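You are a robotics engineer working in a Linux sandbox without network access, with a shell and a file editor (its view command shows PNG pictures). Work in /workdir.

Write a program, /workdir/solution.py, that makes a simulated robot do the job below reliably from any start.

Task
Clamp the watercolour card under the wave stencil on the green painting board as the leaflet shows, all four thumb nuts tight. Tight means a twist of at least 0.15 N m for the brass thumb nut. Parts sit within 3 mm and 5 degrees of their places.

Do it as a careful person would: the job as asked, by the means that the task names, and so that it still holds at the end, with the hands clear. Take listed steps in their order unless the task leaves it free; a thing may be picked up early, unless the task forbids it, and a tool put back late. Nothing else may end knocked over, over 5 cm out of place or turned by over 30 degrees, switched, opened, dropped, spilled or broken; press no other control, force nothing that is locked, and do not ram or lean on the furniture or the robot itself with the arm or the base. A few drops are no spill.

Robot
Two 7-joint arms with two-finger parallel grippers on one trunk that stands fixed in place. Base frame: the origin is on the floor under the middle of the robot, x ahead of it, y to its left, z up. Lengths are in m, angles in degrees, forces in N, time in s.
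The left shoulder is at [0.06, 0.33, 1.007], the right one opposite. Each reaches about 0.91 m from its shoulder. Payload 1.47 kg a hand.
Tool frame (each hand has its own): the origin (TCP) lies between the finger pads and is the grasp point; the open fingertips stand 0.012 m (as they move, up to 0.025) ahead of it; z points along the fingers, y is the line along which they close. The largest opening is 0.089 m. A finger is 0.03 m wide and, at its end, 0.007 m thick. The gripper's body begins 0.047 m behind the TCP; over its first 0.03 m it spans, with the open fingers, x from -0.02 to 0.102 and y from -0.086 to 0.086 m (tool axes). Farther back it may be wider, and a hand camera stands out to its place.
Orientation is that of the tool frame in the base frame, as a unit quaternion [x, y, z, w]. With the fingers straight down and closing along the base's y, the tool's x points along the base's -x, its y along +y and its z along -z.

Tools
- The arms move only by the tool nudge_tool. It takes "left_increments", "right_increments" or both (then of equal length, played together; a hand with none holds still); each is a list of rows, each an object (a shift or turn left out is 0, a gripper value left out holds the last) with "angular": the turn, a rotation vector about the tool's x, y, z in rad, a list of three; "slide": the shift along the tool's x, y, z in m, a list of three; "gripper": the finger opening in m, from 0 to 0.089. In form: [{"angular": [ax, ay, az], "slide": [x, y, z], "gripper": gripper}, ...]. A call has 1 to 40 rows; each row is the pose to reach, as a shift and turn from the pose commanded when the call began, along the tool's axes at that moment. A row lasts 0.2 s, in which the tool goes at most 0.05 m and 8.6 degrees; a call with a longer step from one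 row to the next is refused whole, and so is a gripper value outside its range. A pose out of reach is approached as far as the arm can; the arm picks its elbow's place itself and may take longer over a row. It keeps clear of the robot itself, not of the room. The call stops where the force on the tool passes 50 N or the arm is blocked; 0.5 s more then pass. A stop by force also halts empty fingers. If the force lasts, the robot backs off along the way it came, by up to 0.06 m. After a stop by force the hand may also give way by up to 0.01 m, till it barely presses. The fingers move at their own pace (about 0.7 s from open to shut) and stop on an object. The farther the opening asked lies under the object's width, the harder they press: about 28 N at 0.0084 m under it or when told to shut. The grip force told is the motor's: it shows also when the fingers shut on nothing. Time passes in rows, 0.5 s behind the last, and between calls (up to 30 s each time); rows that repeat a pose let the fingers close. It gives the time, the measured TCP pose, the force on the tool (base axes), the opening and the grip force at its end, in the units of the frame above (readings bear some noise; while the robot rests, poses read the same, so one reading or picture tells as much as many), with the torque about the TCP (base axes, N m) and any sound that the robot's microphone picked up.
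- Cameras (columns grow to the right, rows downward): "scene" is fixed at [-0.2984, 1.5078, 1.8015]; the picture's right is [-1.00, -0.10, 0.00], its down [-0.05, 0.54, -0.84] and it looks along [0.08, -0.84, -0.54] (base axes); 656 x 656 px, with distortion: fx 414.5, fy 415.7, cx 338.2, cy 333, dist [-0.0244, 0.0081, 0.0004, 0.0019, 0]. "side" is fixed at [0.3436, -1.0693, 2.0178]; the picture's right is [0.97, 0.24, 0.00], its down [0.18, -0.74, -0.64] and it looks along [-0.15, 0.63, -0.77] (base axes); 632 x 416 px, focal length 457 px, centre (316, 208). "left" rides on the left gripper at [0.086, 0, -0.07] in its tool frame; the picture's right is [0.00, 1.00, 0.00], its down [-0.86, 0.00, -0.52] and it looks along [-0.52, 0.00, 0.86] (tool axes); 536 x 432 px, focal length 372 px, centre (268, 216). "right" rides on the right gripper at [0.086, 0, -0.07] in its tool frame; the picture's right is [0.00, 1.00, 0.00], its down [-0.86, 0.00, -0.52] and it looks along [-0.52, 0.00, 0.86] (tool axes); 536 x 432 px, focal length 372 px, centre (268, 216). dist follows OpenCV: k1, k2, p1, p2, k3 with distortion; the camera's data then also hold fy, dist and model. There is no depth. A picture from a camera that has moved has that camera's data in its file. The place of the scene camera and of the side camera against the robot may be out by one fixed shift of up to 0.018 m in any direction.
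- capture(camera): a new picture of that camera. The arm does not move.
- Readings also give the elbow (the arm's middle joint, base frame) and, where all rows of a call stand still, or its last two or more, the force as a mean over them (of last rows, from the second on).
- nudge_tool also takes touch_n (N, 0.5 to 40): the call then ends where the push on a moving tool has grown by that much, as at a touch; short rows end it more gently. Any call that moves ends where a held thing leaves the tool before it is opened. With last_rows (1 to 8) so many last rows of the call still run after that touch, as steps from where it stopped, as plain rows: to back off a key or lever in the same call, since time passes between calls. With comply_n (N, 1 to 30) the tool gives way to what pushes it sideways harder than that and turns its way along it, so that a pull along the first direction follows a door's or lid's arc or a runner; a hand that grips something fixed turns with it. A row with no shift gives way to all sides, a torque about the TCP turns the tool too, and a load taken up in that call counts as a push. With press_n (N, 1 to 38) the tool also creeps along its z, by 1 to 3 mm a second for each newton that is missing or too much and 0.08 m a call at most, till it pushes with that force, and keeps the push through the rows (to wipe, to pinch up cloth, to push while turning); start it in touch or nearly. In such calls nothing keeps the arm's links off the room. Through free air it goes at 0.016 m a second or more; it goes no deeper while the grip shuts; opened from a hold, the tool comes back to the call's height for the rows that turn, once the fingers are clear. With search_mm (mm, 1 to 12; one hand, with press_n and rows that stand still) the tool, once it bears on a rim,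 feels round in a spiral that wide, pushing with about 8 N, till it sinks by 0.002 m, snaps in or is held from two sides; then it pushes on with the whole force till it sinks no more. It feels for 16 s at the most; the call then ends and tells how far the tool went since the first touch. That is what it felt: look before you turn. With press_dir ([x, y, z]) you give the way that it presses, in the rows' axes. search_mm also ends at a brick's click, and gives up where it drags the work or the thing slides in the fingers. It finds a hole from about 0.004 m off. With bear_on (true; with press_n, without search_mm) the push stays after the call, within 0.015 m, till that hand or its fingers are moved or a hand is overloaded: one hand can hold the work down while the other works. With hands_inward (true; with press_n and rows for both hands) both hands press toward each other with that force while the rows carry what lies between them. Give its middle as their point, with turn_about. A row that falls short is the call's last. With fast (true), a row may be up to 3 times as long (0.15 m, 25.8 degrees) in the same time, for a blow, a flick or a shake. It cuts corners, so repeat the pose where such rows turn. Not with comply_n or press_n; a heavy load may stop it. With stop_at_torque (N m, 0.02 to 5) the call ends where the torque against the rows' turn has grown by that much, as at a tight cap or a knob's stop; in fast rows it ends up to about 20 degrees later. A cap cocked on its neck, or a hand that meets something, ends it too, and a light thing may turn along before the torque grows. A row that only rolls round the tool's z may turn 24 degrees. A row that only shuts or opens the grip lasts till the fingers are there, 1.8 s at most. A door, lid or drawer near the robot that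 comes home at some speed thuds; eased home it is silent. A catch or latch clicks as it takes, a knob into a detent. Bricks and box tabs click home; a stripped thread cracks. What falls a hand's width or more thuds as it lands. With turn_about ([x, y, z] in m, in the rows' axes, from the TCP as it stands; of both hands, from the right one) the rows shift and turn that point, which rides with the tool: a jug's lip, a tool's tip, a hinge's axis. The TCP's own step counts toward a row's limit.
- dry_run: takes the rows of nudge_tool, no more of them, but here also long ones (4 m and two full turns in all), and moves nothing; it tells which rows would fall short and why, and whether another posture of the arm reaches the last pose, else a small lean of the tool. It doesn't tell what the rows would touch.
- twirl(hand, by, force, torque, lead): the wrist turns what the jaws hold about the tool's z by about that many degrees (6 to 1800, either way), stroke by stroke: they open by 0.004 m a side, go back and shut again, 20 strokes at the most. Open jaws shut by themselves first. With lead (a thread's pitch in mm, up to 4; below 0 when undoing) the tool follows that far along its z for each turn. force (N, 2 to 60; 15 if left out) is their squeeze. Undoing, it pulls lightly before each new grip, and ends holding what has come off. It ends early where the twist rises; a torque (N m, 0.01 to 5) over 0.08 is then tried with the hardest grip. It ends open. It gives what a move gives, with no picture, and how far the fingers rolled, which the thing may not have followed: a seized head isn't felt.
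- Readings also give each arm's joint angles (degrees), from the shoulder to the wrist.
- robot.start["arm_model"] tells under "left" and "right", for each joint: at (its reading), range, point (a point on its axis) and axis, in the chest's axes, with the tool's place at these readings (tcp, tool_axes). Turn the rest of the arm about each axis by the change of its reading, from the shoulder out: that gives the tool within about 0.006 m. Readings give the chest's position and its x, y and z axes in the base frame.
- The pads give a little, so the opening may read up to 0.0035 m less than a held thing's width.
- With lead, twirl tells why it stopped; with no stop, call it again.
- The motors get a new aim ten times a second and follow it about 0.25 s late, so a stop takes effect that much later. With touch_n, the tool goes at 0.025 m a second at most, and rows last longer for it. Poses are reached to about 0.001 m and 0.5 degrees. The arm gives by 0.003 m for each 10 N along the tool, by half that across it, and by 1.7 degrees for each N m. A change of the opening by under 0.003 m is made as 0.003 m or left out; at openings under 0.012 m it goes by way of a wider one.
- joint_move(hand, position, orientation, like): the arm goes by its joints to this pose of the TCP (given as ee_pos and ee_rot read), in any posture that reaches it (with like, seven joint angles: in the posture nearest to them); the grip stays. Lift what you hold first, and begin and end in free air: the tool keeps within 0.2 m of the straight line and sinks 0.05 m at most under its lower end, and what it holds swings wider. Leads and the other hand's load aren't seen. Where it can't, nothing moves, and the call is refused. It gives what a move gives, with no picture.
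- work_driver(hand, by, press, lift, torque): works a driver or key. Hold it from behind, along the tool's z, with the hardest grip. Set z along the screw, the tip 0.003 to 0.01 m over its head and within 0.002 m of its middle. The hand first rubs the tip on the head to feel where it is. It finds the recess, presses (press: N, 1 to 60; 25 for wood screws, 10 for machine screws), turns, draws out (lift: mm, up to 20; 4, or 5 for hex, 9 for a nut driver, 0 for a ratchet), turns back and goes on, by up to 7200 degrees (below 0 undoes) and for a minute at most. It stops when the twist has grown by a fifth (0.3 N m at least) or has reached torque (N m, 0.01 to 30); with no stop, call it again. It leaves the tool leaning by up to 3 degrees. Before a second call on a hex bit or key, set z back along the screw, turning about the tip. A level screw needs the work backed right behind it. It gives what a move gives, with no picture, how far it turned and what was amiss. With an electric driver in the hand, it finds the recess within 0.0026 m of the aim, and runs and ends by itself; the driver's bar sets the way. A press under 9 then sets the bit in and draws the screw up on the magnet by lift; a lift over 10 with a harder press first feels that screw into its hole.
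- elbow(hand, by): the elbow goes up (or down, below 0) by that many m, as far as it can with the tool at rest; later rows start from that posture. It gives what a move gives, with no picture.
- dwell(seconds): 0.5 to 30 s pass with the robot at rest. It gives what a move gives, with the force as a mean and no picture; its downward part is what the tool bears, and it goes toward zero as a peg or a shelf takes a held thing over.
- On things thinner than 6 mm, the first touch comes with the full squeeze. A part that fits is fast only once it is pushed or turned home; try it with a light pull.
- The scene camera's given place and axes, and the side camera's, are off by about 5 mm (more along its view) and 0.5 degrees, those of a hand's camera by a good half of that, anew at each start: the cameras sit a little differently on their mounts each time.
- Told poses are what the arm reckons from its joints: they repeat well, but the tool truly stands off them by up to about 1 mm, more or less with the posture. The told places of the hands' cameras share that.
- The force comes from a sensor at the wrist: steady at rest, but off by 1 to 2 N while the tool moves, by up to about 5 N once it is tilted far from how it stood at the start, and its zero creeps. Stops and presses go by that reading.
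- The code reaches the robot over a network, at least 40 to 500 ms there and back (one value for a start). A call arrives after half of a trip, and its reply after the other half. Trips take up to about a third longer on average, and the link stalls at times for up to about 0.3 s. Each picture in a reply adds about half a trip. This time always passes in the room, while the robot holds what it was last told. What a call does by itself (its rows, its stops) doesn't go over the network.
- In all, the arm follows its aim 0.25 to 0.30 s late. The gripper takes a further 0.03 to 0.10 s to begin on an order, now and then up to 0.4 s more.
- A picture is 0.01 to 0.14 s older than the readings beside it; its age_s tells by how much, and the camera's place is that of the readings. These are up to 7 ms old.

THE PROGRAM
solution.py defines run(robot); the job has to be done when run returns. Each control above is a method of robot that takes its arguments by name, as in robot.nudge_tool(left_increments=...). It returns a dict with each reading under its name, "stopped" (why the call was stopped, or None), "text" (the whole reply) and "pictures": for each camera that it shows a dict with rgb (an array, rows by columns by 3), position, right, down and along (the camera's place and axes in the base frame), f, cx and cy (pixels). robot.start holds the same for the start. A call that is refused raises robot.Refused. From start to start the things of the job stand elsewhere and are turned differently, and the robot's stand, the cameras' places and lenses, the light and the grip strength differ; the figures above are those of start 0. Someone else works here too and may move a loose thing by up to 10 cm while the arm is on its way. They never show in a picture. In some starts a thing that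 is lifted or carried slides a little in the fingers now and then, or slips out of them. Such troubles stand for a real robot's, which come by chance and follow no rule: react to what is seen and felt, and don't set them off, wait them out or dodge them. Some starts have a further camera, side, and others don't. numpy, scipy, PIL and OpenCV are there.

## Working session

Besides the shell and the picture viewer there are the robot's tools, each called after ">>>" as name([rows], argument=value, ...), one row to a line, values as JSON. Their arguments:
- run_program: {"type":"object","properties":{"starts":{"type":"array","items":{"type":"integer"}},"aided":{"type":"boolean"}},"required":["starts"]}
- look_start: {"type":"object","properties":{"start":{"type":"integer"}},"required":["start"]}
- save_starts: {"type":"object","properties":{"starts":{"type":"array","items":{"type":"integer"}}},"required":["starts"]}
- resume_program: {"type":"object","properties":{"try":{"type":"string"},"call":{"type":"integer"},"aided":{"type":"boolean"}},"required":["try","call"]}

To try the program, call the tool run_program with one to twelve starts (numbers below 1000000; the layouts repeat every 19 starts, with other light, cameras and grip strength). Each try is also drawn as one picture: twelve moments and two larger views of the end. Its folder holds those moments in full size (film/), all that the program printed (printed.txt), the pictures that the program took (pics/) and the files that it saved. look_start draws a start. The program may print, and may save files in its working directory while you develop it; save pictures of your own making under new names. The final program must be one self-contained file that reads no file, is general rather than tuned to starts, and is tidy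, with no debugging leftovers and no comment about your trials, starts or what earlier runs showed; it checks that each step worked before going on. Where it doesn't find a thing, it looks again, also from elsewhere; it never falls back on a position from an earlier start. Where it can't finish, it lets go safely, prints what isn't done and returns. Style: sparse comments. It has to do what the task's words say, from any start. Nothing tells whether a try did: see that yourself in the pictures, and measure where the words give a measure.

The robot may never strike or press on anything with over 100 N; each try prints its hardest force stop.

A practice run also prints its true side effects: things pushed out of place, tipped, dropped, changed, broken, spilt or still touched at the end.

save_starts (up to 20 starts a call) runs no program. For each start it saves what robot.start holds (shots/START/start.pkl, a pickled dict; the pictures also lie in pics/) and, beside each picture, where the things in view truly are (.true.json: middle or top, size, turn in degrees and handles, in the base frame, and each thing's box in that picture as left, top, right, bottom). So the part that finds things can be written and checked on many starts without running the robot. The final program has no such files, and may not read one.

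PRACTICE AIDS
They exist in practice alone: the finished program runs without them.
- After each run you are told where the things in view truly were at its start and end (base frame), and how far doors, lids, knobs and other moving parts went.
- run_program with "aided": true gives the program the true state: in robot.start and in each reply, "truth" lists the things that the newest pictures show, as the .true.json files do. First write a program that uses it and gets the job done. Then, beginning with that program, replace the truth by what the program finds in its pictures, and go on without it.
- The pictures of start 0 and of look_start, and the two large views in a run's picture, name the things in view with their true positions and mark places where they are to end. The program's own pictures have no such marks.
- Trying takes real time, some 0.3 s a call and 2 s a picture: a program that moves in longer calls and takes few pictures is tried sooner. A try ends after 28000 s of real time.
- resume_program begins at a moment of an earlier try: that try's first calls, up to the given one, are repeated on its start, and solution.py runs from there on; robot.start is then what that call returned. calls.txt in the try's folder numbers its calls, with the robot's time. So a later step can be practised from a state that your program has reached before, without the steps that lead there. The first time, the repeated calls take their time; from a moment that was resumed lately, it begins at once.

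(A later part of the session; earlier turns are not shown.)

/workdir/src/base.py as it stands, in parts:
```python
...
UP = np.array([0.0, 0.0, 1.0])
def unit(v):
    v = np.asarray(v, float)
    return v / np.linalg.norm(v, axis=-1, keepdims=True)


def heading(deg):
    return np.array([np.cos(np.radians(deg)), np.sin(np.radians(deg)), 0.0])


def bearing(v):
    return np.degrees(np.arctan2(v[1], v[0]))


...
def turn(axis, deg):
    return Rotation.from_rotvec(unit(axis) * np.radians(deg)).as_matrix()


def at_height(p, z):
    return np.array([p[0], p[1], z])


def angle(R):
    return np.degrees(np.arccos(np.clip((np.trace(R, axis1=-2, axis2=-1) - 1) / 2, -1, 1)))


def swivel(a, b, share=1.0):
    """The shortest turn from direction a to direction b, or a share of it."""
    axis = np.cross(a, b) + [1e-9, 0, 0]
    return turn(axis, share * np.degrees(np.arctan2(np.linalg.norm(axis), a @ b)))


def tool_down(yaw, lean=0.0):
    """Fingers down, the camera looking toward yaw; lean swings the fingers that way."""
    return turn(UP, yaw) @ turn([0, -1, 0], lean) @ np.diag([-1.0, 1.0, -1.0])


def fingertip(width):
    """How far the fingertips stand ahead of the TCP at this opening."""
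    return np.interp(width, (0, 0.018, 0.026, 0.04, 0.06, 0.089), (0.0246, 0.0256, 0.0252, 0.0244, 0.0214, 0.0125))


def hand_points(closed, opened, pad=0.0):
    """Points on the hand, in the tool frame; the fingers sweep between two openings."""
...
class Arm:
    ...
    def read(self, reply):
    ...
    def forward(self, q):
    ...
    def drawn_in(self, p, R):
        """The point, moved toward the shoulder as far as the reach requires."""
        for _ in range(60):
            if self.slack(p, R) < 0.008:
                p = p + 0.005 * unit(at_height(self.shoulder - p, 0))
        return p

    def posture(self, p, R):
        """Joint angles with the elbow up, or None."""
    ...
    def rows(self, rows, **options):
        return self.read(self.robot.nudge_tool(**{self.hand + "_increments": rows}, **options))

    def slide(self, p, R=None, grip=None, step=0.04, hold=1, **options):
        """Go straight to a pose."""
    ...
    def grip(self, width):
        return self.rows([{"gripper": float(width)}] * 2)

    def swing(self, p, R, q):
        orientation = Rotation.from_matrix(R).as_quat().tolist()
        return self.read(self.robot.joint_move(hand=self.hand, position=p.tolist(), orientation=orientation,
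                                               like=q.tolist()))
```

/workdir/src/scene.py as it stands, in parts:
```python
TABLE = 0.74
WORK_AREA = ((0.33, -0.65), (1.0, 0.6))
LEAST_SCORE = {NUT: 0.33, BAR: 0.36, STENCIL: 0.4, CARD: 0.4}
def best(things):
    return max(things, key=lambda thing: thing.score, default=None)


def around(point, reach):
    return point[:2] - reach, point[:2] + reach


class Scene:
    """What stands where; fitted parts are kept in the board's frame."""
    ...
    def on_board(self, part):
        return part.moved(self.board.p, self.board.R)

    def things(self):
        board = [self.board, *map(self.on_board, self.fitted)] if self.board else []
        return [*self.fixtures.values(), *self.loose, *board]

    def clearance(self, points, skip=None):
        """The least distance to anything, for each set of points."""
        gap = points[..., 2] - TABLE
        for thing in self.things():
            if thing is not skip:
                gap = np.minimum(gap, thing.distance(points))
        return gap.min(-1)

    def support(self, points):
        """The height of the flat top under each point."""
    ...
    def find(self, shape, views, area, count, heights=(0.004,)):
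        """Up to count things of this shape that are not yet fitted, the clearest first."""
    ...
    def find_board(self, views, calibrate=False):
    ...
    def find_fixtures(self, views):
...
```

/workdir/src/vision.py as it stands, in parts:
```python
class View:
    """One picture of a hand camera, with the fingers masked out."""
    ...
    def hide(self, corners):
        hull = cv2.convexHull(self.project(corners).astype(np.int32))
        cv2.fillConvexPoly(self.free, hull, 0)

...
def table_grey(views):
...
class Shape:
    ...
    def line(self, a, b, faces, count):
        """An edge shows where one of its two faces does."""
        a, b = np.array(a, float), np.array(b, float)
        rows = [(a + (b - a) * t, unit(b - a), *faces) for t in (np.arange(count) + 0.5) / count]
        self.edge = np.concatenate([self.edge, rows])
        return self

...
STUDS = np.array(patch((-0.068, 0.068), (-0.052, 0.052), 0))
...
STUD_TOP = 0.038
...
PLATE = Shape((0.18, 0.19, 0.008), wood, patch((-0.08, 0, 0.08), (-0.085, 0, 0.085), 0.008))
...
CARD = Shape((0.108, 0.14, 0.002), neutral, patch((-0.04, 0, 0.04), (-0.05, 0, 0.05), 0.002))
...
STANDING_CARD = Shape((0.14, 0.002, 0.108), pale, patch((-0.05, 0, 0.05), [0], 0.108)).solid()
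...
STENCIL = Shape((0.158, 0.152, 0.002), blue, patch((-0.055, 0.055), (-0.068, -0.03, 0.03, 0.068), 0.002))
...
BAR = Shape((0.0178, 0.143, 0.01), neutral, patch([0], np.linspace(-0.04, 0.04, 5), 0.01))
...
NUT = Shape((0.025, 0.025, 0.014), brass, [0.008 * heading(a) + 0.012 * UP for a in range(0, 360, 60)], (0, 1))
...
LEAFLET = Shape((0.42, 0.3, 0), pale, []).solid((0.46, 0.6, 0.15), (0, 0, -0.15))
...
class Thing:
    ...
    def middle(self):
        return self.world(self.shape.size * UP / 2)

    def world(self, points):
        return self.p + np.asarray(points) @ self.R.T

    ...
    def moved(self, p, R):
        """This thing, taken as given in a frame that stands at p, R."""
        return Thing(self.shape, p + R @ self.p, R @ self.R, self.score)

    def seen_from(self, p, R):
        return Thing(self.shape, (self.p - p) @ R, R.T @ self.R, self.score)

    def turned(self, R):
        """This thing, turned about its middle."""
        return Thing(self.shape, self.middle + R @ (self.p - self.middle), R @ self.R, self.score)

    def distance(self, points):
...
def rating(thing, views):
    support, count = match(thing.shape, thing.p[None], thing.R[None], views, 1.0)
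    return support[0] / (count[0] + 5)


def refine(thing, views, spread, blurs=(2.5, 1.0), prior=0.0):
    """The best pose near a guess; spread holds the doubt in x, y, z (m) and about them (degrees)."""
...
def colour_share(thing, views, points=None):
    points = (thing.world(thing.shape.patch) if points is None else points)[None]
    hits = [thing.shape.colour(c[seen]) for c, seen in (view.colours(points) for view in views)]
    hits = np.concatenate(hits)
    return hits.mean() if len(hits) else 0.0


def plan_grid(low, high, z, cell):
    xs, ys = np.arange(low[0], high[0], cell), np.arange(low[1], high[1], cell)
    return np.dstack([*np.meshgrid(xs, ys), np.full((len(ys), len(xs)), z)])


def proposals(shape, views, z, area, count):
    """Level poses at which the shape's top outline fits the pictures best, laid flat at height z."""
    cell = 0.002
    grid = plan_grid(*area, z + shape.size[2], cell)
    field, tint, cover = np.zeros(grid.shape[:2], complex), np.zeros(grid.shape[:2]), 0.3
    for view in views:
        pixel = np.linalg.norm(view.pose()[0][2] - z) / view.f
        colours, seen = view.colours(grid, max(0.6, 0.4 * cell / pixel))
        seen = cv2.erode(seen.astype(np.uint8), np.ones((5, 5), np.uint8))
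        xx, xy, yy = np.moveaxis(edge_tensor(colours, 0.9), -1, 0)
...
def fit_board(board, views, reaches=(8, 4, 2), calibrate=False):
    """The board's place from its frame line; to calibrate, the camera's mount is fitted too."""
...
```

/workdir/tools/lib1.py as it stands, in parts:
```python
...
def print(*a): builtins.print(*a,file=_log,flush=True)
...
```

```bash
cd /workdir && cat > src/plan.py <<'EOF'


HOVER = 0.06
STUD_REACH = 0.703
TURN_RADIUS = 0.12

# height and width of the gripped band, the fingertips' depth past it, turns about the part, shifts along the pads
GRIPS = {
    NUT: (0.0095, 0.025, 0.007, range(0, 360, 10), (0, 0.004, 0.008)),
    BAR: (0.005, 0.018, 0.0032, (90, 270), (0, 0.015, 0.03, 0.045)),
    STENCIL: (0.012, 0.016, 0.0075, range(0, 360, 15), (0,)),
}
# extra opening, room to spare beside the fingers, cost
MARGINS = ((0.018, 0.003, 0), (0.012, 0.002, 1), (0.008, 0.0005, 3))

Grasp = namedtuple("Grasp", "arm p R opening cost")


def tool_for(held, goal):
    """The tool pose that brings a held thing to the goal."""
    R = goal.R @ held.R.T
    return goal.p - R @ held.p, R


def hand_at(p, R, points):
    return p[..., None, :] + points @ np.swapaxes(R, -1, -2)


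def reaches(arm, p, R, *offsets):
    return all(arm.posture(p + offset, R) is not None for offset in (0, *offsets))


def stud_distance(arm, stud):
    return np.linalg.norm((stud - arm.shoulder)[..., :2], axis=-1)


def grip_poses(part, square):
    """Tool poses on a part with their costs; square ones hold a nut as it is screwed on."""
    height, _, depth, yaws, shifts = GRIPS[part.shape]
    frames = [(part.R, 0)]
    if part.shape is BAR and abs(part.R[2, 0]) > 0.1 and not square:
        frames.append((swivel(part.R[:, 0], unit(at_height(part.R[:, 0], 0))) @ part.R, 1))
    leans = np.arange(-30, 31, 10) if part.tilt < 25 or part.shape is not NUT else np.arange(-60, 61, 10)
    if part.shape is NUT and square:
        leans, shifts = [0], shifts[:2]
    steps = np.array([(side * shift, rise, 0.7 * i + 500 * rise) for i, shift in enumerate(shifts)
                      for side in {1, -1 if shift else 1} for rise in (0, 0.002, 0.004, 0.006)])
    places, turns, costs = [], [], []
    for frame, extra in frames:
        if frame[2, 2] < -0.5:
            frame = frame @ turn(Y, 180)
        for yaw, lean in product(yaws, leans):
            R = frame @ tool_down(yaw, lean)
            tilt = np.degrees(np.arccos(min(-R[2, 2], 1)))
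            corner = 0 if part.shape is NUT else 0.015 * abs(np.tan(np.radians(lean)))
            along = frame @ heading(yaw) if part.shape is BAR else R[:, 0]
            tips = steps[:, :1] * along + (depth - corner - steps[:, 1:2] - fingertip(0.02)) * R[:, 2]
            if tilt < 42:
                places.append(part.world(height * UP) + tips)
                turns += [R] * len(steps)
                costs.append(steps[:, 2] + extra + (tilt / 15) ** 2 + abs(lean) / 20)
    if not places:
        return np.zeros((0, 3)), np.zeros((0, 3, 3)), np.zeros(0)
    return np.concatenate(places), np.array(turns), np.concatenate(costs)


def seat_pose(scene, arm, held, seat):
    """The tool pose that puts the held part on its seat, or None."""
    goal = scene.on_board(seat)
    if held.shape is NUT:
        R = tool_down(bearing(goal.p - arm.shoulder) - 25)
        square = held.R[2, 2] < -np.cos(np.radians(9)) and stud_distance(arm, goal.p) < STUD_REACH + 0.008
        return (goal.p - R @ held.p, R) if square else None
    width = GRIPS[held.shape][1]
    hand = hand_points(width, width + 0.012)
    poses = [tool_for(held, way) for way in (goal, goal.turned(turn(UP, 180)))]
    for p, R in sorted(poses, key=lambda pose: angle(arm.R.T @ pose[1]) - 3000 * min(arm.slack(*pose), 0.06)):
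        if R[2, 2] < -0.75 and arm.slack(p + 0.04 * UP, R) > 0.008 and reaches(arm, p, R, 0.04 * UP):
            if scene.clearance(hand_at(p + 0.002 * UP, R, hand)) > 0.0015:
                return p, R
    return None


def plan_grasp(scene, arms, part, seat=None, avoid=()):
    """The cheapest grasp with room for the hand; given a seat, one that can also put the part there."""
    places, turns, costs = grip_poses(part, seat is not None)
    width, options = GRIPS[part.shape][1], []
    for arm in arms:
        slack = np.minimum(arm.slack(places, turns), arm.slack(places - HOVER * turns[..., 2], turns))
        extra = angle(arm.R.T @ turns) / 250 + (slack < 0.015) + 3 * np.linalg.norm(part.p - arm.shoulder)
        for R in avoid:
            extra += 4 * (angle(R.T @ turns) < 25)
        options += [(costs[i] + extra[i] + price, i, arm, width + gap, pad)
                    for i in np.flatnonzero(slack > 0.007) for gap, pad, price in MARGINS]
    if part.shape is NUT and seat is not None:
        options = [o for o in options if stud_distance(o[2], scene.on_board(seat).p) < STUD_REACH + 0.005]
    hands = {width + gap: hand_points(width, width + gap, pad) for gap, pad, _ in MARGINS}
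    options.sort(key=lambda option: option[0])
    for start in range(0, min(len(options), 9000), 150):
        batch = options[start:start + 150]
        points = np.array([hand_at(places[i], turns[i], hands[opening]) for _, i, _, opening, _ in batch])
        for (cost, i, arm, opening, _), gap in zip(batch, scene.clearance(points, part)):
            p, R = places[i], turns[i]
            if gap > 0.0012 and (seat is None or seat_pose(scene, arm, part.seen_from(p, R), seat)):
                if reaches(arm, p, R, -HOVER * R[:, 2]):
                    return Grasp(arm, p, R, opening, cost)
    return None


def free_spots(scene, shape):
    """Level places on the fitted stencil and on the parts' plate that have room for a part."""
    bases = [(scene.on_board(part), 0.04, 0.05) for part in scene.fitted if part.shape is STENCIL]
    bases += [(scene.fixtures[PLATE], 0.055, 0.055)] if PLATE in scene.fixtures else []
    for base, dx, dy in bases:
        for x, y, yaw in product((-dx, 0, dx), (-dy, 0, dy), (0, 90) if shape is BAR else (0,)):
            spot = Thing(shape, base.world([x, y, base.shape.size[2]]), turn(UP, base.yaw + yaw))
            rim = spot.outline + 0.004 * unit(spot.outline - spot.middle) * [1, 1, 0]
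            if np.ptp(scene.support(rim)) < 0.001 and scene.clearance(at_height(rim.T, rim.T[2] * 0 + spot.p[2] + 0.008).T) > 0.004:
                yield spot


def plan_set_down(scene, arm, spot):
    """The tool pose that lays the held part most nearly flat on the spot: (cost, p, R) or None."""
    held, options = arm.held, []
    hand = hand_points(arm.width, arm.width + 0.012, 0.002)
    yaws = range(0, 360, 30) if held.shape is NUT else (0, 180)
    for yaw, share in product(yaws, (0, 0.3, 0.6)):
        R = tool_for(held, spot.turned(turn(UP, yaw)))[1]
        R = swivel(R[:, 2], -UP, share) @ R
        part, fingers = held.moved(np.zeros(3), R), hand @ R.T
        bottom = part.outline[:, 2].min()
        drop = max(0, bottom - fingers[:, 2].min() + 0.001)
        p = at_height(spot.p - part.middle, spot.p[2] - bottom + drop)
        if R[2, 2] < -0.7 and arm.slack(p + 0.04 * UP, R) > 0.008:
            options.append((part.tilt / 10 + 500 * drop + angle(arm.R.T @ R) / 250, p, R))
    for cost, p, R in sorted(options, key=lambda option: option[0]):
        if scene.clearance(hand_at(p + 0.001 * UP, R, hand)) > 0.0015 and reaches(arm, p, R, 0.04 * UP):
            return cost, p, R
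    return None


def plan_drag(scene, arms):
    """The shortest shift of the board that lets a hand turn above every stud."""
    board, leaflet = scene.board, scene.fixtures.get(LEAFLET)
    shifts = plan_grid((-0.15, -0.1), (0.0201, 0.1001), 0, 0.005).reshape(-1, 3).round(4)
    studs = board.world(STUDS) + shifts[:, None]
    fine = np.min([stud_distance(arm, studs) for arm in arms], 0).max(1) < STUD_REACH
    if leaflet:
        rim = [TURN_RADIUS * heading(a) + 0.105 * UP for a in range(0, 360, 20)]
        fine &= leaflet.distance(studs[:, :, None] + rim).min((1, 2)) > 0.006
    outline = np.concatenate([board.outline - z * UP for z in (0.006, 0.014)])
    cost = np.linalg.norm(shifts, axis=1)
    for thing in [*scene.fixtures.values(), *scene.loose]:
        gaps = np.min([thing.distance(outline + share * shifts[:, None]).min(1) for share in (0.5, 1)], 0)
        cost += (gaps < min(0.006, thing.distance(outline).min() - 0.001)) * (0.1 - 10 * gaps.clip(None, 0))
    return shifts[fine][cost[fine].argmin()] if fine.any() else None


def plan_card_lay(scene, arm):
    """The tool pose that stands the held card's far edge in the recess, leaning over it, or None."""
    options = []
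    for side, flip, slope in product((-1, 1), (-1, 1), (35, 42)):
        way = side * scene.board.R[:, 0]
        z = way * np.cos(np.radians(slope)) - UP * np.sin(np.radians(slope))
        x = flip * scene.board.R[:, 1]
        R = np.column_stack([x, np.cross(z, x), z])
        held = arm.held.moved(np.zeros(3), R)
        p = scene.board.world(0.018 * UP) + 0.055 * way - held.p
        q = arm.posture(p, R)
        if q is not None and reaches(arm, p, R, 0.05 * UP) and arm.slack(p + 0.05 * UP, R) > 0.008:
            gap = scene.clearance(hand_at(p, R, hand_points(0.002, 0.07)))
            if gap > 0.001:
                options.append((slope / 3 + np.abs(q - arm.q).max() / 100 - 300 * min(gap, 0.006), p, R))
    return sorted(options, key=lambda option: option[0])
EOF
cat > src/job.py <<'EOF'


SURVEY = {"right": ((0.56, -0.42), (0.72, -0.36), (0.72, -0.12), (0.56, -0.18), (0.58, 0.02)),
          "left": ((0.58, 0.4), (0.7, 0.24), (0.56, 0.22), (0.62, 0.04))}
SEATS = ([Thing(STENCIL, 0.018 * UP, np.eye(3))]
         + [Thing(BAR, (x, 0, 0.02), np.eye(3)) for x in (-0.068, 0.068)]
         + [Thing(NUT, stud + 0.03 * UP, np.eye(3)) for stud in STUDS])
NAMES = {STENCIL: "the stencil", BAR: "a clamp bar", NUT: "a thumb nut"}
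PITCH = 1.0
TIGHT = 0.22


class Lost(Exception):
    """A thing is not where it was thought to be."""


class Unfinished(Exception):
    pass


class Job:
    def __init__(self, robot):
        self.robot, self.scene = robot, Scene()
        self.arms = [Arm(robot, "right"), Arm(robot, "left")]
        self.surveys = 0
        self.card_laid = False

    # Moving

    def travel(self, arm, p, R):
        """Swing to a pose, rising as far as the way requires."""
        points = hand_points(arm.width, arm.width)[::2]
        if arm.held:
            points = np.vstack([points, arm.held.outline])
        ends = [self.scene.clearance(hand_at(*pose, points)) for pose in ((arm.p, arm.R), (p, R))]
        routes = []
        for rise in (0, 0.03, 0.06, 0.1, 0.15, 0.22):
            level = max(min(arm.p[2], p[2]) + rise, 0 if self.scene.board else 1.03)
            start = arm.drawn_in(at_height(arm.p, level), arm.R) if level > arm.p[2] else arm.p
            end = arm.drawn_in(at_height(p, level), R) if level > p[2] else p
            q = arm.posture(end, R)
            if q is not None:
                path = [(arm.forward(arm.q + t * (q - arm.q)), (1 - t) * (start - arm.p))
                        for t in np.linspace(0, 1, 25)]
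                gap = self.scene.clearance(np.array([hand_at(f[0] + lift, f[1], points) for f, lift in path])).min()
                routes.append((gap, start, end, q))
                if gap > min(0.025, min(ends) - 0.003):
                    break
        if not routes:
            raise Lost
        _, start, end, q = max(routes, key=lambda route: route[0])
        if start is not arm.p:
            arm.slide(start, hold=0)
            self.check_hold(arm)
        stopped = arm.swing(end, R, q)
        self.check_hold(arm)
        if end is not p:
            stopped = stopped or arm.slide(p, R)
            self.check_hold(arm)
        if stopped and np.linalg.norm(arm.p - p) > 0.01:
            raise Lost

    def go(self, arm, p, R):
        if np.linalg.norm(p - arm.p) < 0.03 and angle(arm.R.T @ R) < 15:
            arm.slide(p, R)
            self.check_hold(arm)
        else:
            self.travel(arm, p, R)

    def park(self, arm):
        place = np.array([0.4, 0.5 * arm.side, 1.08])
        if np.linalg.norm(arm.p - place) > 0.03:
            self.travel(arm, place, arm.R if arm.held and reaches(arm, place, arm.R) else tool_down(180))

    def make_way(self, arm):
        for other in self.arms:
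            if other is not arm:
                self.park(other)

    def check_hold(self, arm):
        if arm.held and arm.width < 0.4 * arm.held.shape.size.min():
            arm.held = None
            raise Lost

    def let_go(self, arm, opening, back=0.05):
        arm.grip(opening)
        arm.held = None
        arm.slide(arm.drawn_in(arm.p - back * arm.R[:, 2], arm.R), step=0.025)

    # Looking

    def look(self, arm):
        picture = self.robot.capture(camera=arm.hand)["pictures"][arm.hand]
        view = View(arm, picture, arm.p, arm.R, arm.width)
        if arm.held and arm.held.shape in GRIPS:
            self.refit_held(arm, view)
            view.hide(arm.held.moved(arm.p, arm.R).outline)
        return view

    def refit_held(self, arm, view):
        part = arm.held.moved(arm.p, arm.R)
        spreads = {NUT: (0.0006, 0.0015, 0.001, 4, 0, 0), BAR: (0.0006, 0.002, 0.0015, 2, 0, 0.4),
                   STENCIL: (0.0015, 0.0015, 0.001, 1, 1, 1.5)}
        fit = refine(part, [view], spreads[part.shape], prior=0.003)
        if fit.score < 0.5:
            wide = [refine(part.turned(turn(arm.R[:, 1], a)), [view], 2.5 * np.array(spreads[part.shape]))
                    for a in (-15, 0, 15)]
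            fit = best([fit, *(way for way in wide if way.score > fit.score + 0.05)])
        if fit.score > 0.3:
            arm.held = fit.seen_from(arm.p, arm.R)

    def view_from(self, arm, point, turned, distance, lean=0):
        """Look at a point; turned is the camera's heading, counted from straight outward."""
        R = tool_down(bearing(point - arm.shoulder) + turned, lean)
        p = point - R @ ([0.086, 0, -0.07] + distance * unit([-0.4, 0, 1]))
        self.travel(arm, arm.drawn_in(p, R), R)
        return self.look(arm)

    def sweep(self, arm):
        self.make_way(arm)
        if not arm.held:
            arm.grip(0.089)
        shift = np.array([0, 0.04, -0.04])[self.surveys % 3]
        views = []
        for x, y in SURVEY[arm.hand]:
            R = tool_down(180, -31)
            self.travel(arm, arm.drawn_in(np.array([x - abs(shift) / 2, y + shift, 1.06]), R), R)
            views.append(self.look(arm) if arm.grey is not None or not arm.held else None)
        if arm.grey is None:
            arm.grey = table_grey(views)
        return views

    def calibrate(self):
        """Fit each hand camera's mount to the board's frame line."""
        for _ in range(3):
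            self.scene.board, sweeps = None, {arm: self.sweep(arm) for arm in self.arms}
            self.surveys += 1
            if self.scene.find_board(sweeps[self.arms[0]], True) or self.scene.find_board(sweeps[self.arms[1]], True):
                board = self.scene.board
                for arm, views in sweeps.items():
                    arm.mount = fit_board(board, views, (10, 5, 3, 2), True).mount
                self.scene.find_fixtures(sum(sweeps.values(), []))
                for arm, views in sweeps.items():
                    self.make_way(arm)
                    close = [self.view_from(arm, board.middle, *how)
                             for how in ((180, 0.24, -15), (80, 0.21), (-80, 0.22))]
                    fit = fit_board(board, views + close, (12, 6, 3, 2, 2), True)
                    if fit.score < 0.7:
                        break
                    arm.mount, self.scene.board = fit.mount, fit
                else:
                    return self.take_stock(sum(sweeps.values(), []))
        raise Unfinished("the painting board was not found")

    def survey(self):
        free = [arm for arm in self.arms if not arm.held or arm.held.shape in (BAR, NUT)]
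        views = sum((self.sweep(arm) for arm in free), [])
        self.surveys += 1
        self.scene.find_board(views)
        self.take_stock(views, (0.004, 0.02))

    def take_stock(self, views, heights=(0.004,)):
        scene = self.scene
        scene.loose = []
        scene.find_fixtures(views)
        in_use = scene.fitted + [arm.held for arm in self.arms if arm.held]
        for shape in (STENCIL, BAR, NUT):
            count = sum(seat.shape is shape for seat in SEATS) - sum(part.shape is shape for part in in_use)
            if count:
                scene.loose += scene.find(shape, views, WORK_AREA, count, (0.016,) if shape is STENCIL else heights)

    def refit_board(self, *views):
        board = fit_board(self.scene.board, views, (12, 6, 3, 2))
        if board.score < 0.35:
            raise Lost
        self.scene.board = board

    def refit_part(self, part, view):
        scene = self.scene
        reach = 0.025 + part.shape.size.max() * 0.6
        height = part.p[2] - TABLE
        found = scene.find(part.shape, part.views + [view], around(part.middle, reach), 2, (height,))
        fit = min(found, key=lambda thing: np.linalg.norm(thing.middle - part.middle), default=None)
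        if fit and np.linalg.norm(fit.middle - part.middle) < 0.025:
            if fit.tilt < 1:
                fit = refine(fit, [view], (0.0007, 0.0007, 0, 0, 0, 0.3), (1.0,), 0.005)
            if rating(fit, [view]) > LEAST_SCORE[part.shape]:
                part.p, part.R, part.score, part.views = fit.p, fit.R, fit.score, part.views + [view]
                return
        raise Lost

    # Taking and putting down

    def grasp(self, part, seat=None):
        """Close a hand on the part; None if no grasp will do."""
        arms, avoid, looks = self.arms, [], 0
        while len(avoid) < 4:
            plan = plan_grasp(self.scene, arms, part, seat, avoid)
            if plan is None:
                return None
            arm, p, R = plan[:3]
            hover = p - HOVER * R[:, 2]
            arrived = looks and np.linalg.norm(arm.p - hover) < 0.012 and angle(arm.R.T @ R) < 12
            self.make_way(arm)
            if not arrived:
                self.go(arm, hover, R)
                if looks < 3:
                    arm.grip(0.07)
                    self.refit_part(part, self.look(arm))
                    looks += 1
                    continue
            arm.slide(p - 0.028 * R[:, 2], R, grip=plan.opening, step=0.012, hold=2)
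            arm.slide(p, R, step=0.002, touch_n=4)
            if np.linalg.norm(arm.p - p) < 0.004:
                if arm.reply["stopped"]:
                    arm.slide(arm.p - 0.002 * R[:, 2])
                arm.grip(0)
                if self.note_hold(arm, part):
                    return arm
            self.let_go(arm, plan.opening, HOVER)
            part.views, looks = [], 0
            avoid.append(R)
        raise Lost

    def note_hold(self, arm, part):
        """Work out how the part sits between the pads, which square it up."""
        held = part.seen_from(arm.p, arm.R)
        width = GRIPS[part.shape][1]
        if not 0.009 < arm.width < width + 0.004:
            return False
        if arm.width < 0.8 * width:
            axis, wanted = held.R[:, 2], Y * np.sign(held.R[1, 2])
        elif part.shape is not BAR:
            axis, wanted = held.R[:, 2], unit(held.R[:, 2] * [1, 0, 1])
        elif arm.width < width + 0.0008:
            axis, wanted = held.R[:, 0], Y * np.sign(held.R[1, 0])
        else:
            axis, wanted = held.R[:, 1], unit(held.R[:, 1] * [1, 0, 1])
        held = held.turned(swivel(axis, wanted))
        if part.shape is NUT and abs(held.R[1, 2]) < 0.5:
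            held = held.turned(swivel(held.R[:, 0], Y))
        held.p[1] -= held.middle[1]
        arm.held = held
        return True

    def pick_up(self, part, seat=None):
        arm = self.grasp(part, seat)
        if arm:
            self.scene.loose.remove(part)
            arm.slide(arm.drawn_in(arm.p + 0.05 * UP, arm.R), step=0.015)
            self.check_hold(arm)
            self.look(arm)
        return arm

    def set_down(self, arm, seat=None):
        """Lay the held part flat where it can be taken anew for its seat."""
        options = []
        for spot in free_spots(self.scene, arm.held.shape):
            pose = plan_set_down(self.scene, arm, spot)
            if pose:
                again = plan_grasp(self.scene, self.arms, spot, seat) if seat else None
                options.append((pose[0] + (again.cost if again else 20), *pose[1:], spot))
        if not options:
            raise Unfinished("there is no room to lay a part down")
        _, p, R, spot = min(options, key=lambda option: option[0])
        self.travel(arm, p + 0.04 * UP, R)
        arm.slide(p + 0.008 * UP, R, step=0.012)
        arm.slide(p - 0.001 * UP, R, step=0.001, touch_n=3)
        self.let_go(arm, arm.width + 0.012)
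        self.scene.loose.append(spot)
        return spot

    # The card

    def card_grip(self, arm, card, leans):
        foot = card.world(0.012 * UP) - 0.012 * UP
        outward = card.R[:, 1] * np.sign(card.R[:, 1] @ (foot - arm.shoulder))
        for lean, flip in product(leans, (90, -90)):
            tip = turn(np.cross(outward, UP), lean)
            R = tip @ tool_down(bearing(outward) + flip)
            p = foot + 0.116 * tip[:, 2] if lean < 5 else card.world(0.116 * UP)
            if arm.slack(p + 0.025 * UP, R) > 0.006 and reaches(arm, p, R, 0.025 * UP):
                return p, R
        return None

    def take_card(self):
        scene = self.scene
        for _ in range(3):
            card = scene.fixtures.get(STANDING_CARD)
            if card is None:
                raise Lost
            arm = min(self.arms, key=lambda arm: stud_distance(arm, card.p))
            self.make_way(arm)
            pose = self.card_grip(arm, card, (0, 1.5, 3, 10, 15, 20))
            if pose is None:
                raise Unfinished("the card is out of reach")
            p, R = pose
            self.travel(arm, arm.drawn_in(p + 0.05 * UP, R), R)
            fit = refine(card, [self.look(arm)], (0.0005, 0.002, 0, 1, 0, 0.7), prior=0.01)
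            if fit.score < 0.3:
                raise Lost
            p, R = self.card_grip(arm, fit, (0, 1.5, 3, 10, 15, 20)) or pose
            arm.slide(p - 0.024 * R[:, 2], R, grip=0.04, step=0.012, hold=2)
            if arm.slide(p, R, step=0.002, touch_n=4):
                self.let_go(arm, 0.04)
                raise Lost
            if R[2, 2] > -0.995:
                self.draw_rest_nearer(arm, fit)
                continue
            arm.grip(0)
            if arm.width < 0.001:
                self.let_go(arm, 0.04)
                raise Lost
            held = fit.seen_from(arm.p, arm.R)
            across = X * np.sign(held.R[0, 0])
            arm.held = Thing(STANDING_CARD, held.p * [1, 0, 1], np.column_stack([across, np.cross(-UP, across), -UP]))
            del scene.fixtures[STANDING_CARD]
            arm.slide(arm.p - 0.025 * arm.R[:, 2], step=0.005, hold=0)
            arm.slide(arm.drawn_in(arm.p + 0.045 * UP, arm.R), step=0.02)
            self.check_hold(arm)
            return arm
        raise Lost

    def draw_rest_nearer(self, arm, card):
        """With the fingers loosely round the card, draw its rest into reach."""
        need = min(stud_distance(arm, card.p) - 0.71, 0.035)
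        way = unit(at_height(-arm.R[:, 2], 0))
        arm.grip(0.014)
        arm.slide(arm.p + (need + 0.016) * way, step=0.002, touch_n=12)
        self.let_go(arm, 0.04)
        self.scene.find_fixtures(self.sweep(arm))

    def lay_card(self, arm):
        scene = self.scene
        self.make_way(arm)
        self.refit_board(self.view_from(arm, scene.board.middle, -80, 0.33))
        for _, p, R in plan_card_lay(scene, arm):
            try:
                self.travel(arm, p + 0.05 * UP, R)
            except self.robot.Refused:
                continue
            arm.slide(p + 0.008 * UP, R, step=0.015)
            arm.slide(p, R, step=0.002, touch_n=3)
            self.check_hold(arm)
            arm.rows([{"gripper": width} for width in (0.02, 0.04, 0.06, 0.07)])
            arm.held = None
            arm.slide(arm.p - 0.03 * arm.R[:, 2], step=0.015, hold=0)
            arm.slide(arm.drawn_in(arm.p + 0.06 * UP, arm.R))
            return
        raise Unfinished("the card cannot be laid on the board")

    def see_card(self, arm):
        """The flat card in the board's frame, or None."""
        scene = self.scene
        views = [self.view_from(arm, scene.board.middle, turned, 0.25) for turned in (-80, 80)]
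        self.refit_board(*views)
        card = scene.on_board(Thing(CARD, 0.016 * UP, np.eye(3)))
        guesses = [card] + proposals(CARD, views, card.p[2], around(card.p, 0.16), 2)
        fits = [refine(guess, views, (0.002, 0.002, 0.0005, 0.5, 0.5, 1.5)) for guess in guesses]
        fit = best(fit for fit in fits if colour_share(fit, views) > 0.8)
        return fit.seen_from(scene.board.p, scene.board.R) if fit and fit.score > LEAST_SCORE[CARD] else None

    def fit_card(self):
        arm = next((arm for arm in self.arms if arm.held), None)
        if arm is None and STANDING_CARD in self.scene.fixtures:
            arm = self.take_card()
        if arm:
            self.lay_card(arm)
        arm = arm or min(self.arms, key=lambda arm: stud_distance(arm, self.scene.board.p))
        self.make_way(arm)
        card = self.see_card(arm)
        if card is None:
            raise Lost
        self.card_laid = True

    # The stencil, the bars and the nuts

    def line_up(self, arm, seat):
        """Bring the held part just above the studs and return the tool pose at its seat, or None."""
        self.make_way(arm)
        rise = (STUD_TOP - seat.p[2]) * UP
        pose = seat_pose(self.scene, arm, arm.held, seat)
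        if pose:
            self.go(arm, pose[0] + rise + 0.018 * UP, pose[1])
            view = self.look(arm)
            if seat.shape is not STENCIL:
                self.refit_board(view)
            pose = seat_pose(self.scene, arm, arm.held, seat)
        if pose:
            self.go(arm, pose[0] + rise + 0.004 * UP, pose[1])
            arm.slide(pose[0] + rise + 0.003 * UP, pose[1])
            self.check_hold(arm)
        return pose

    def feel_for_studs(self, arm):
        down = (arm.R.T @ -UP).tolist()
        arm.rows([{}] * 5, press_n=6, search_mm=4, press_dir=down)
        self.check_hold(arm)

    def lower_over_studs(self, arm, seat, p, R):
        arm.slide(p - 0.002 * UP, R, step=0.001, touch_n=3)
        self.check_hold(arm)
        if arm.p[2] > p[2] + 0.002:
            self.feel_for_studs(arm)
        if p[2] + 0.002 < arm.p[2] < p[2] + STUD_TOP - seat.p[2] - 0.004:
            arm.rows([{}] * 10, press_n=8, comply_n=2, press_dir=(arm.R.T @ -UP).tolist())
        if arm.p[2] > p[2] + 0.0025:
            return False
        self.let_go(arm, arm.width + 0.012, 0.07)
        return True

    def start_thread(self, arm, seat, p, R):
        arm.slide(p + 0.002 * UP, R, step=0.001, touch_n=3)
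        self.feel_for_studs(arm)
        axis = (arm.held.p * [1, 1, 0]).tolist()
        stroke = [{"angular": [0, 0, a]} for a in np.radians(np.arange(1, 38) * 8.0)]
        arm.rows(stroke, press_n=3, turn_about=axis)
        self.check_hold(arm)
        place = arm.p
        caught = arm.slide(place + 0.005 * UP, step=0.001, touch_n=3)
        if caught:
            arm.slide(place)
            arm.grip(0.035)
            nut, arm.held = arm.held.moved(arm.p, arm.R), None
            R = tool_down(bearing(nut.p - arm.shoulder) + 180)
            arm.slide(at_height(nut.p, self.scene.board.p[2] + STUD_TOP + 0.028))
        return bool(caught)

    def tighten(self, arm, seat):
        lowest = self.scene.on_board(seat).p[2] + 0.0285
        for _ in range(5):
            if arm.p[2] < lowest:
                arm.slide(at_height(arm.p, lowest))
            lead = min(PITCH, 200 * (arm.p[2] - lowest) + 0.05)
            stopped = arm.read(self.robot.twirl(hand=arm.hand, by=1800, lead=lead, torque=TIGHT))
            if stopped and "torque asked" in stopped:
                break
        else:
            raise Unfinished("a thumb nut does not tighten")
        self.let_go(arm, 0.04, 0.07)

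    def check_seated(self, arm, seat):
        """Look whether the part sits on its seat; if it lies elsewhere, it counts as loose again."""
        scene = self.scene
        views = [self.view_from(arm, scene.board.middle, -80, 0.25)] if seat.shape is STENCIL else [self.look(arm)]
        self.refit_board(*views)
        goal = scene.on_board(seat)
        fit = refine(goal, views, (0.001, 0.001, 0.001, 0, 0, 0.5), prior=0.003)
        return fit.score > 0.4 and np.linalg.norm(fit.p - goal.p) < 0.0025

    def fit_part(self, seat):
        scene = self.scene
        arm = next((arm for arm in self.arms if arm.held), None)
        part = None
        for _ in range(4):
            if arm is None:
                parts = [part] if part else [thing for thing in scene.loose if thing.shape is seat.shape]
                if not parts:
                    raise Lost
                part = best(parts)
                arm = self.pick_up(part, seat) or self.pick_up(part)
                if arm is None:
                    raise Lost
            pose = self.line_up(arm, seat)
            if pose is None:
                if seat.shape is STENCIL:
                    raise Unfinished("the stencil cannot be brought over the board")
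                arm, part = None, self.set_down(arm, seat)
            elif (self.start_thread if seat.shape is NUT else self.lower_over_studs)(arm, seat, *pose):
                if seat.shape is NUT:
                    self.tighten(arm, seat)
                scene.fitted.append(seat)
                if not self.check_seated(arm, seat):
                    scene.fitted.remove(seat)
                    raise Lost
                return
            else:
                arm.slide(arm.p + 0.025 * UP, step=0.008)
        if arm:
            arm.slide(arm.drawn_in(arm.p + 0.03 * UP, arm.R))
        raise Lost

    def bring_board_into_reach(self):
        """Draw the board by the stencil's knob."""
        scene = self.scene
        for _ in range(3):
            shift = plan_drag(scene, self.arms)
            if shift is None or not shift.any():
                return
            stencil = scene.on_board(scene.fitted.pop(0))
            scene.loose.append(stencil)
            try:
                arm = self.grasp(stencil)
            finally:
                scene.loose.remove(stencil)
                scene.fitted.insert(0, SEATS[0])
            if arm is None:
                return
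            shift += 0.004 * unit(shift)
            start, arm.held = arm.p, None
            arm.slide(arm.p + shift, step=0.005, touch_n=20)
            scene.board.p += at_height(arm.p - start, 0)
            self.let_go(arm, 0.034)
            self.refit_board(self.view_from(arm, scene.board.middle, -80, 0.28))

    def step(self, action, *arguments):
        """Try a step, taking stock anew whenever something has gone astray."""
        for attempt in range(5):
            try:
                if attempt:
                    self.survey()
                return action(*arguments)
            except (Lost, self.robot.Refused):
                pass
        raise Unfinished("a part could not be found or fitted")

    def work(self):
        self.calibrate()
        self.step(self.fit_card)
        for seat in SEATS:
            if seat.shape is not STENCIL:
                self.step(self.bring_board_into_reach)
            self.step(self.fit_part, seat)

    def finish(self):
        for arm in self.arms:
            if arm.held:
                arm.slide(at_height(arm.p, TABLE + 0.02), step=0.01, touch_n=3)
                self.let_go(arm, arm.width + 0.012)
            self.park(arm)


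def run(robot):
    job = Job(robot)
    try:
        job.work()
    except (Unfinished, Lost, robot.Refused) as trouble:
        left = [] if job.card_laid else ["the card"]
        left += [NAMES[seat.shape] for seat in SEATS if seat not in job.scene.fitted]
        print(f"Stopped: {trouble}. Not fitted: {', '.join(left)}.")
    job.finish()
EOF
sed -i '1i from collections import namedtuple\nfrom itertools import product\n' src/base.py
cat > src/dev.py <<'EOF'


import builtins as _b, time as _t, pickle as _pk, traceback as _tb, functools as _ft
_log=open('log.txt','w')
def log(*a): _b.print(*a,file=_log,flush=True)
np.set_printoptions(suppress=True,linewidth=220,precision=4)
_SN={id(v):k for k,v in list(globals().items()) if isinstance(v,Shape)}
def _r(x):
    if isinstance(x,Thing): return f"<{_SN[id(x.shape)]} {(x.p*1e3).round(1)} y{x.yaw:.1f} t{x.tilt:.1f} s{x.score:.2f}>"
    if isinstance(x,Arm): return x.hand
    if isinstance(x,Grasp): return f"G({x.arm.hand} {(x.p*1e3).round(1)} {_r(x.R)} o{x.opening:.3f} c{x.cost:.1f})"
    if isinstance(x,np.ndarray): return f"R(y{bearing(-x[:,0]):.0f} t{np.degrees(np.arccos(min(1,-x[2,2]))):.0f})" if x.ndim==2 else str((x*1e3).round(1))
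    if isinstance(x,(tuple,list)): return '('+' '.join(map(_r,x))+')'
    if isinstance(x,(View,Scene,Job)): return ''
    if isinstance(x,float): return f'{x:.4g}'
    return str(x)[:60]
_now=[0]; _depth=[0]; _calls=[0]; _shots=[]; _T={}
def _wrap(owner,name,after=None):
    f=getattr(owner,name) if owner else globals()[name]
    @_ft.wraps(f)
    def g(*a,**k):
        if owner is Job and not after: log(f"{_now[0]:.0f}#{_calls[0]}"+' '*_depth[0],'>',name,_r(a[1:]))
        _depth[0]+=1
        try: r=f(*a,**k)
        except Exception as e:
            log(f"{_now[0]:.0f}#{_calls[0]}"+' '*_depth[0],'!',name,type(e).__name__,str(e)[:200],'line',_tb.extract_tb(e.__traceback__)[-1].lineno); raise
        finally: _depth[0]-=1
        if after:
            s=after(r,*a,**k)
            if s is not None: log(f"{_now[0]:.0f}#{_calls[0]}"+' '*_depth[0],'=',name,s)
        return r
    setattr(owner,name,g) if owner else globals().__setitem__(name,g)
def _st(s): return f"{s.hand} {(s.p*1e3).round(1)} {_r(s.R)} F{s.force.round(1)} w{s.width*1e3:.1f} J3 {s.q[2]:.0f} J7 {s.q[6]:.0f} {(s.reply['stopped'] or '')[:70]} {s.reply.get('sound','') or ''}"
for n in 'calibrate survey take_card draw_rest_nearer lay_card fit_part pick_up set_down lower_over_studs start_thread tighten finish'.split():
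    if hasattr(Job,n): _wrap(Job,n)
_wrap(Job,'take_stock',lambda r,s,*a:'\n      '.join(map(_r,s.scene.things())))
_wrap(Job,'refit_board',lambda r,s,*a:_r(s.scene.board))
_wrap(Job,'refit_part',lambda r,s,p,v:_r(p)+f' {rating(p,[v]):.2f}')
_wrap(Job,'refit_held',lambda r,s,a,v:_r(a.held)+' pitch %.1f'%np.degrees(np.arcsin(a.held.R[0,2])))
_wrap(Job,'note_hold',lambda r,s,a,p:f"{r} {_r(a.held)} w{a.width*1e3:.1f}")
_wrap(Job,'see_card',lambda r,*a:_r(r))
_wrap(Job,'check_seated',lambda r,*a:_r(r))
_wrap(Job,'line_up',lambda r,s,a,seat:_r(r)+' '+_st(a))
_wrap(None,'plan_grasp',lambda r,sc,arms,part,*a:_r(r) if part.score else None)
_wrap(None,'plan_drag',lambda r,*a:_r(r) if r is None or r.any() else None)
_wrap(Arm,'rows',lambda r,s,rows,**k:f"{list(k)} {_st(s)}" if k or r or s.reply.get('sound') else None)
_wrap(Arm,'swing',lambda r,s,*a:_st(s) if r or s.reply.get('sound') else None)
_look=Job.look
def _keep(s,arm):
    held=arm.held; v=_look(s,arm); _shots.append(dict(call=_calls[0],hand=arm.hand,p=arm.p,R=arm.R,width=arm.width,mount=arm.mount,grey=arm.grey,
        held=held and (_SN[id(held.shape)],held.p,held.R),pic=s.robot.pic)); return v
Job.look=_keep
class _Robot:
    def __init__(s,r): s.r=r; s.start=r.start; s.Refused=r.Refused
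    def __getattr__(s,n):
        f=getattr(s.r,n)
        def g(**k):
            _calls[0]+=1
            if n=='twirl' and _QUICK: return dict(s.last,stopped='torque asked')
            try: r=f(**k)
            except s.Refused as e: log('REFUSED',n,str(e)[:300]); raise
            if n=='capture': s.pic=r['pictures'][k['camera']]
            else: s.last=r
            _now[0]=r.get('time_s',_now[0])
            if n=='twirl': log('   twirl',k,{q:r.get(q) for q in('fingers rolled','strokes','stopped','sound')},r[k['hand']+'_ee_pos'],r[k['hand']+'_moment'])
            for t in r.get('truth',[]):
                key=(t['name'],tuple(t['centre']),t['tilt'])
                if key not in _T:
                    _T[key]=1
                    if _now[0]>150: log('      truth',t['name'][:14],t['centre'],t['yaw'],t['tilt'])
            return r
        return g
_run=run
def run(robot):
    t=_t.process_time()
    try: _run(_Robot(robot))
    except Exception: log(_tb.format_exc()); _b.print('CRASH',_tb.format_exc()[-300:])
    log('end',_now[0],'cpu',_t.process_time()-t); _pk.dump(_shots,open('shots.pkl','wb'))
EOF
cat > build.sh <<'EOF'
#!/bin/bash
# build.sh final | quick | dev [extra.py]
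cd /workdir
cat src/base.py src/vision.py src/scene.py src/plan.py src/job.py > solution.py
if [ "$1" != final ]; then
  cat src/dev.py >> solution.py
  [ "$1" = quick ] && echo "_QUICK=True" >> solution.py || echo "_QUICK=False" >> solution.py
  [ -n "$2" ] && cat "$2" >> solution.py
fi
python3 -c "compile(open('solution.py').read(),'s','exec')" && wc -l solution.py
EOF
chmod +x build.sh; ./build.sh quick
```

```text
1484 solution.py
```

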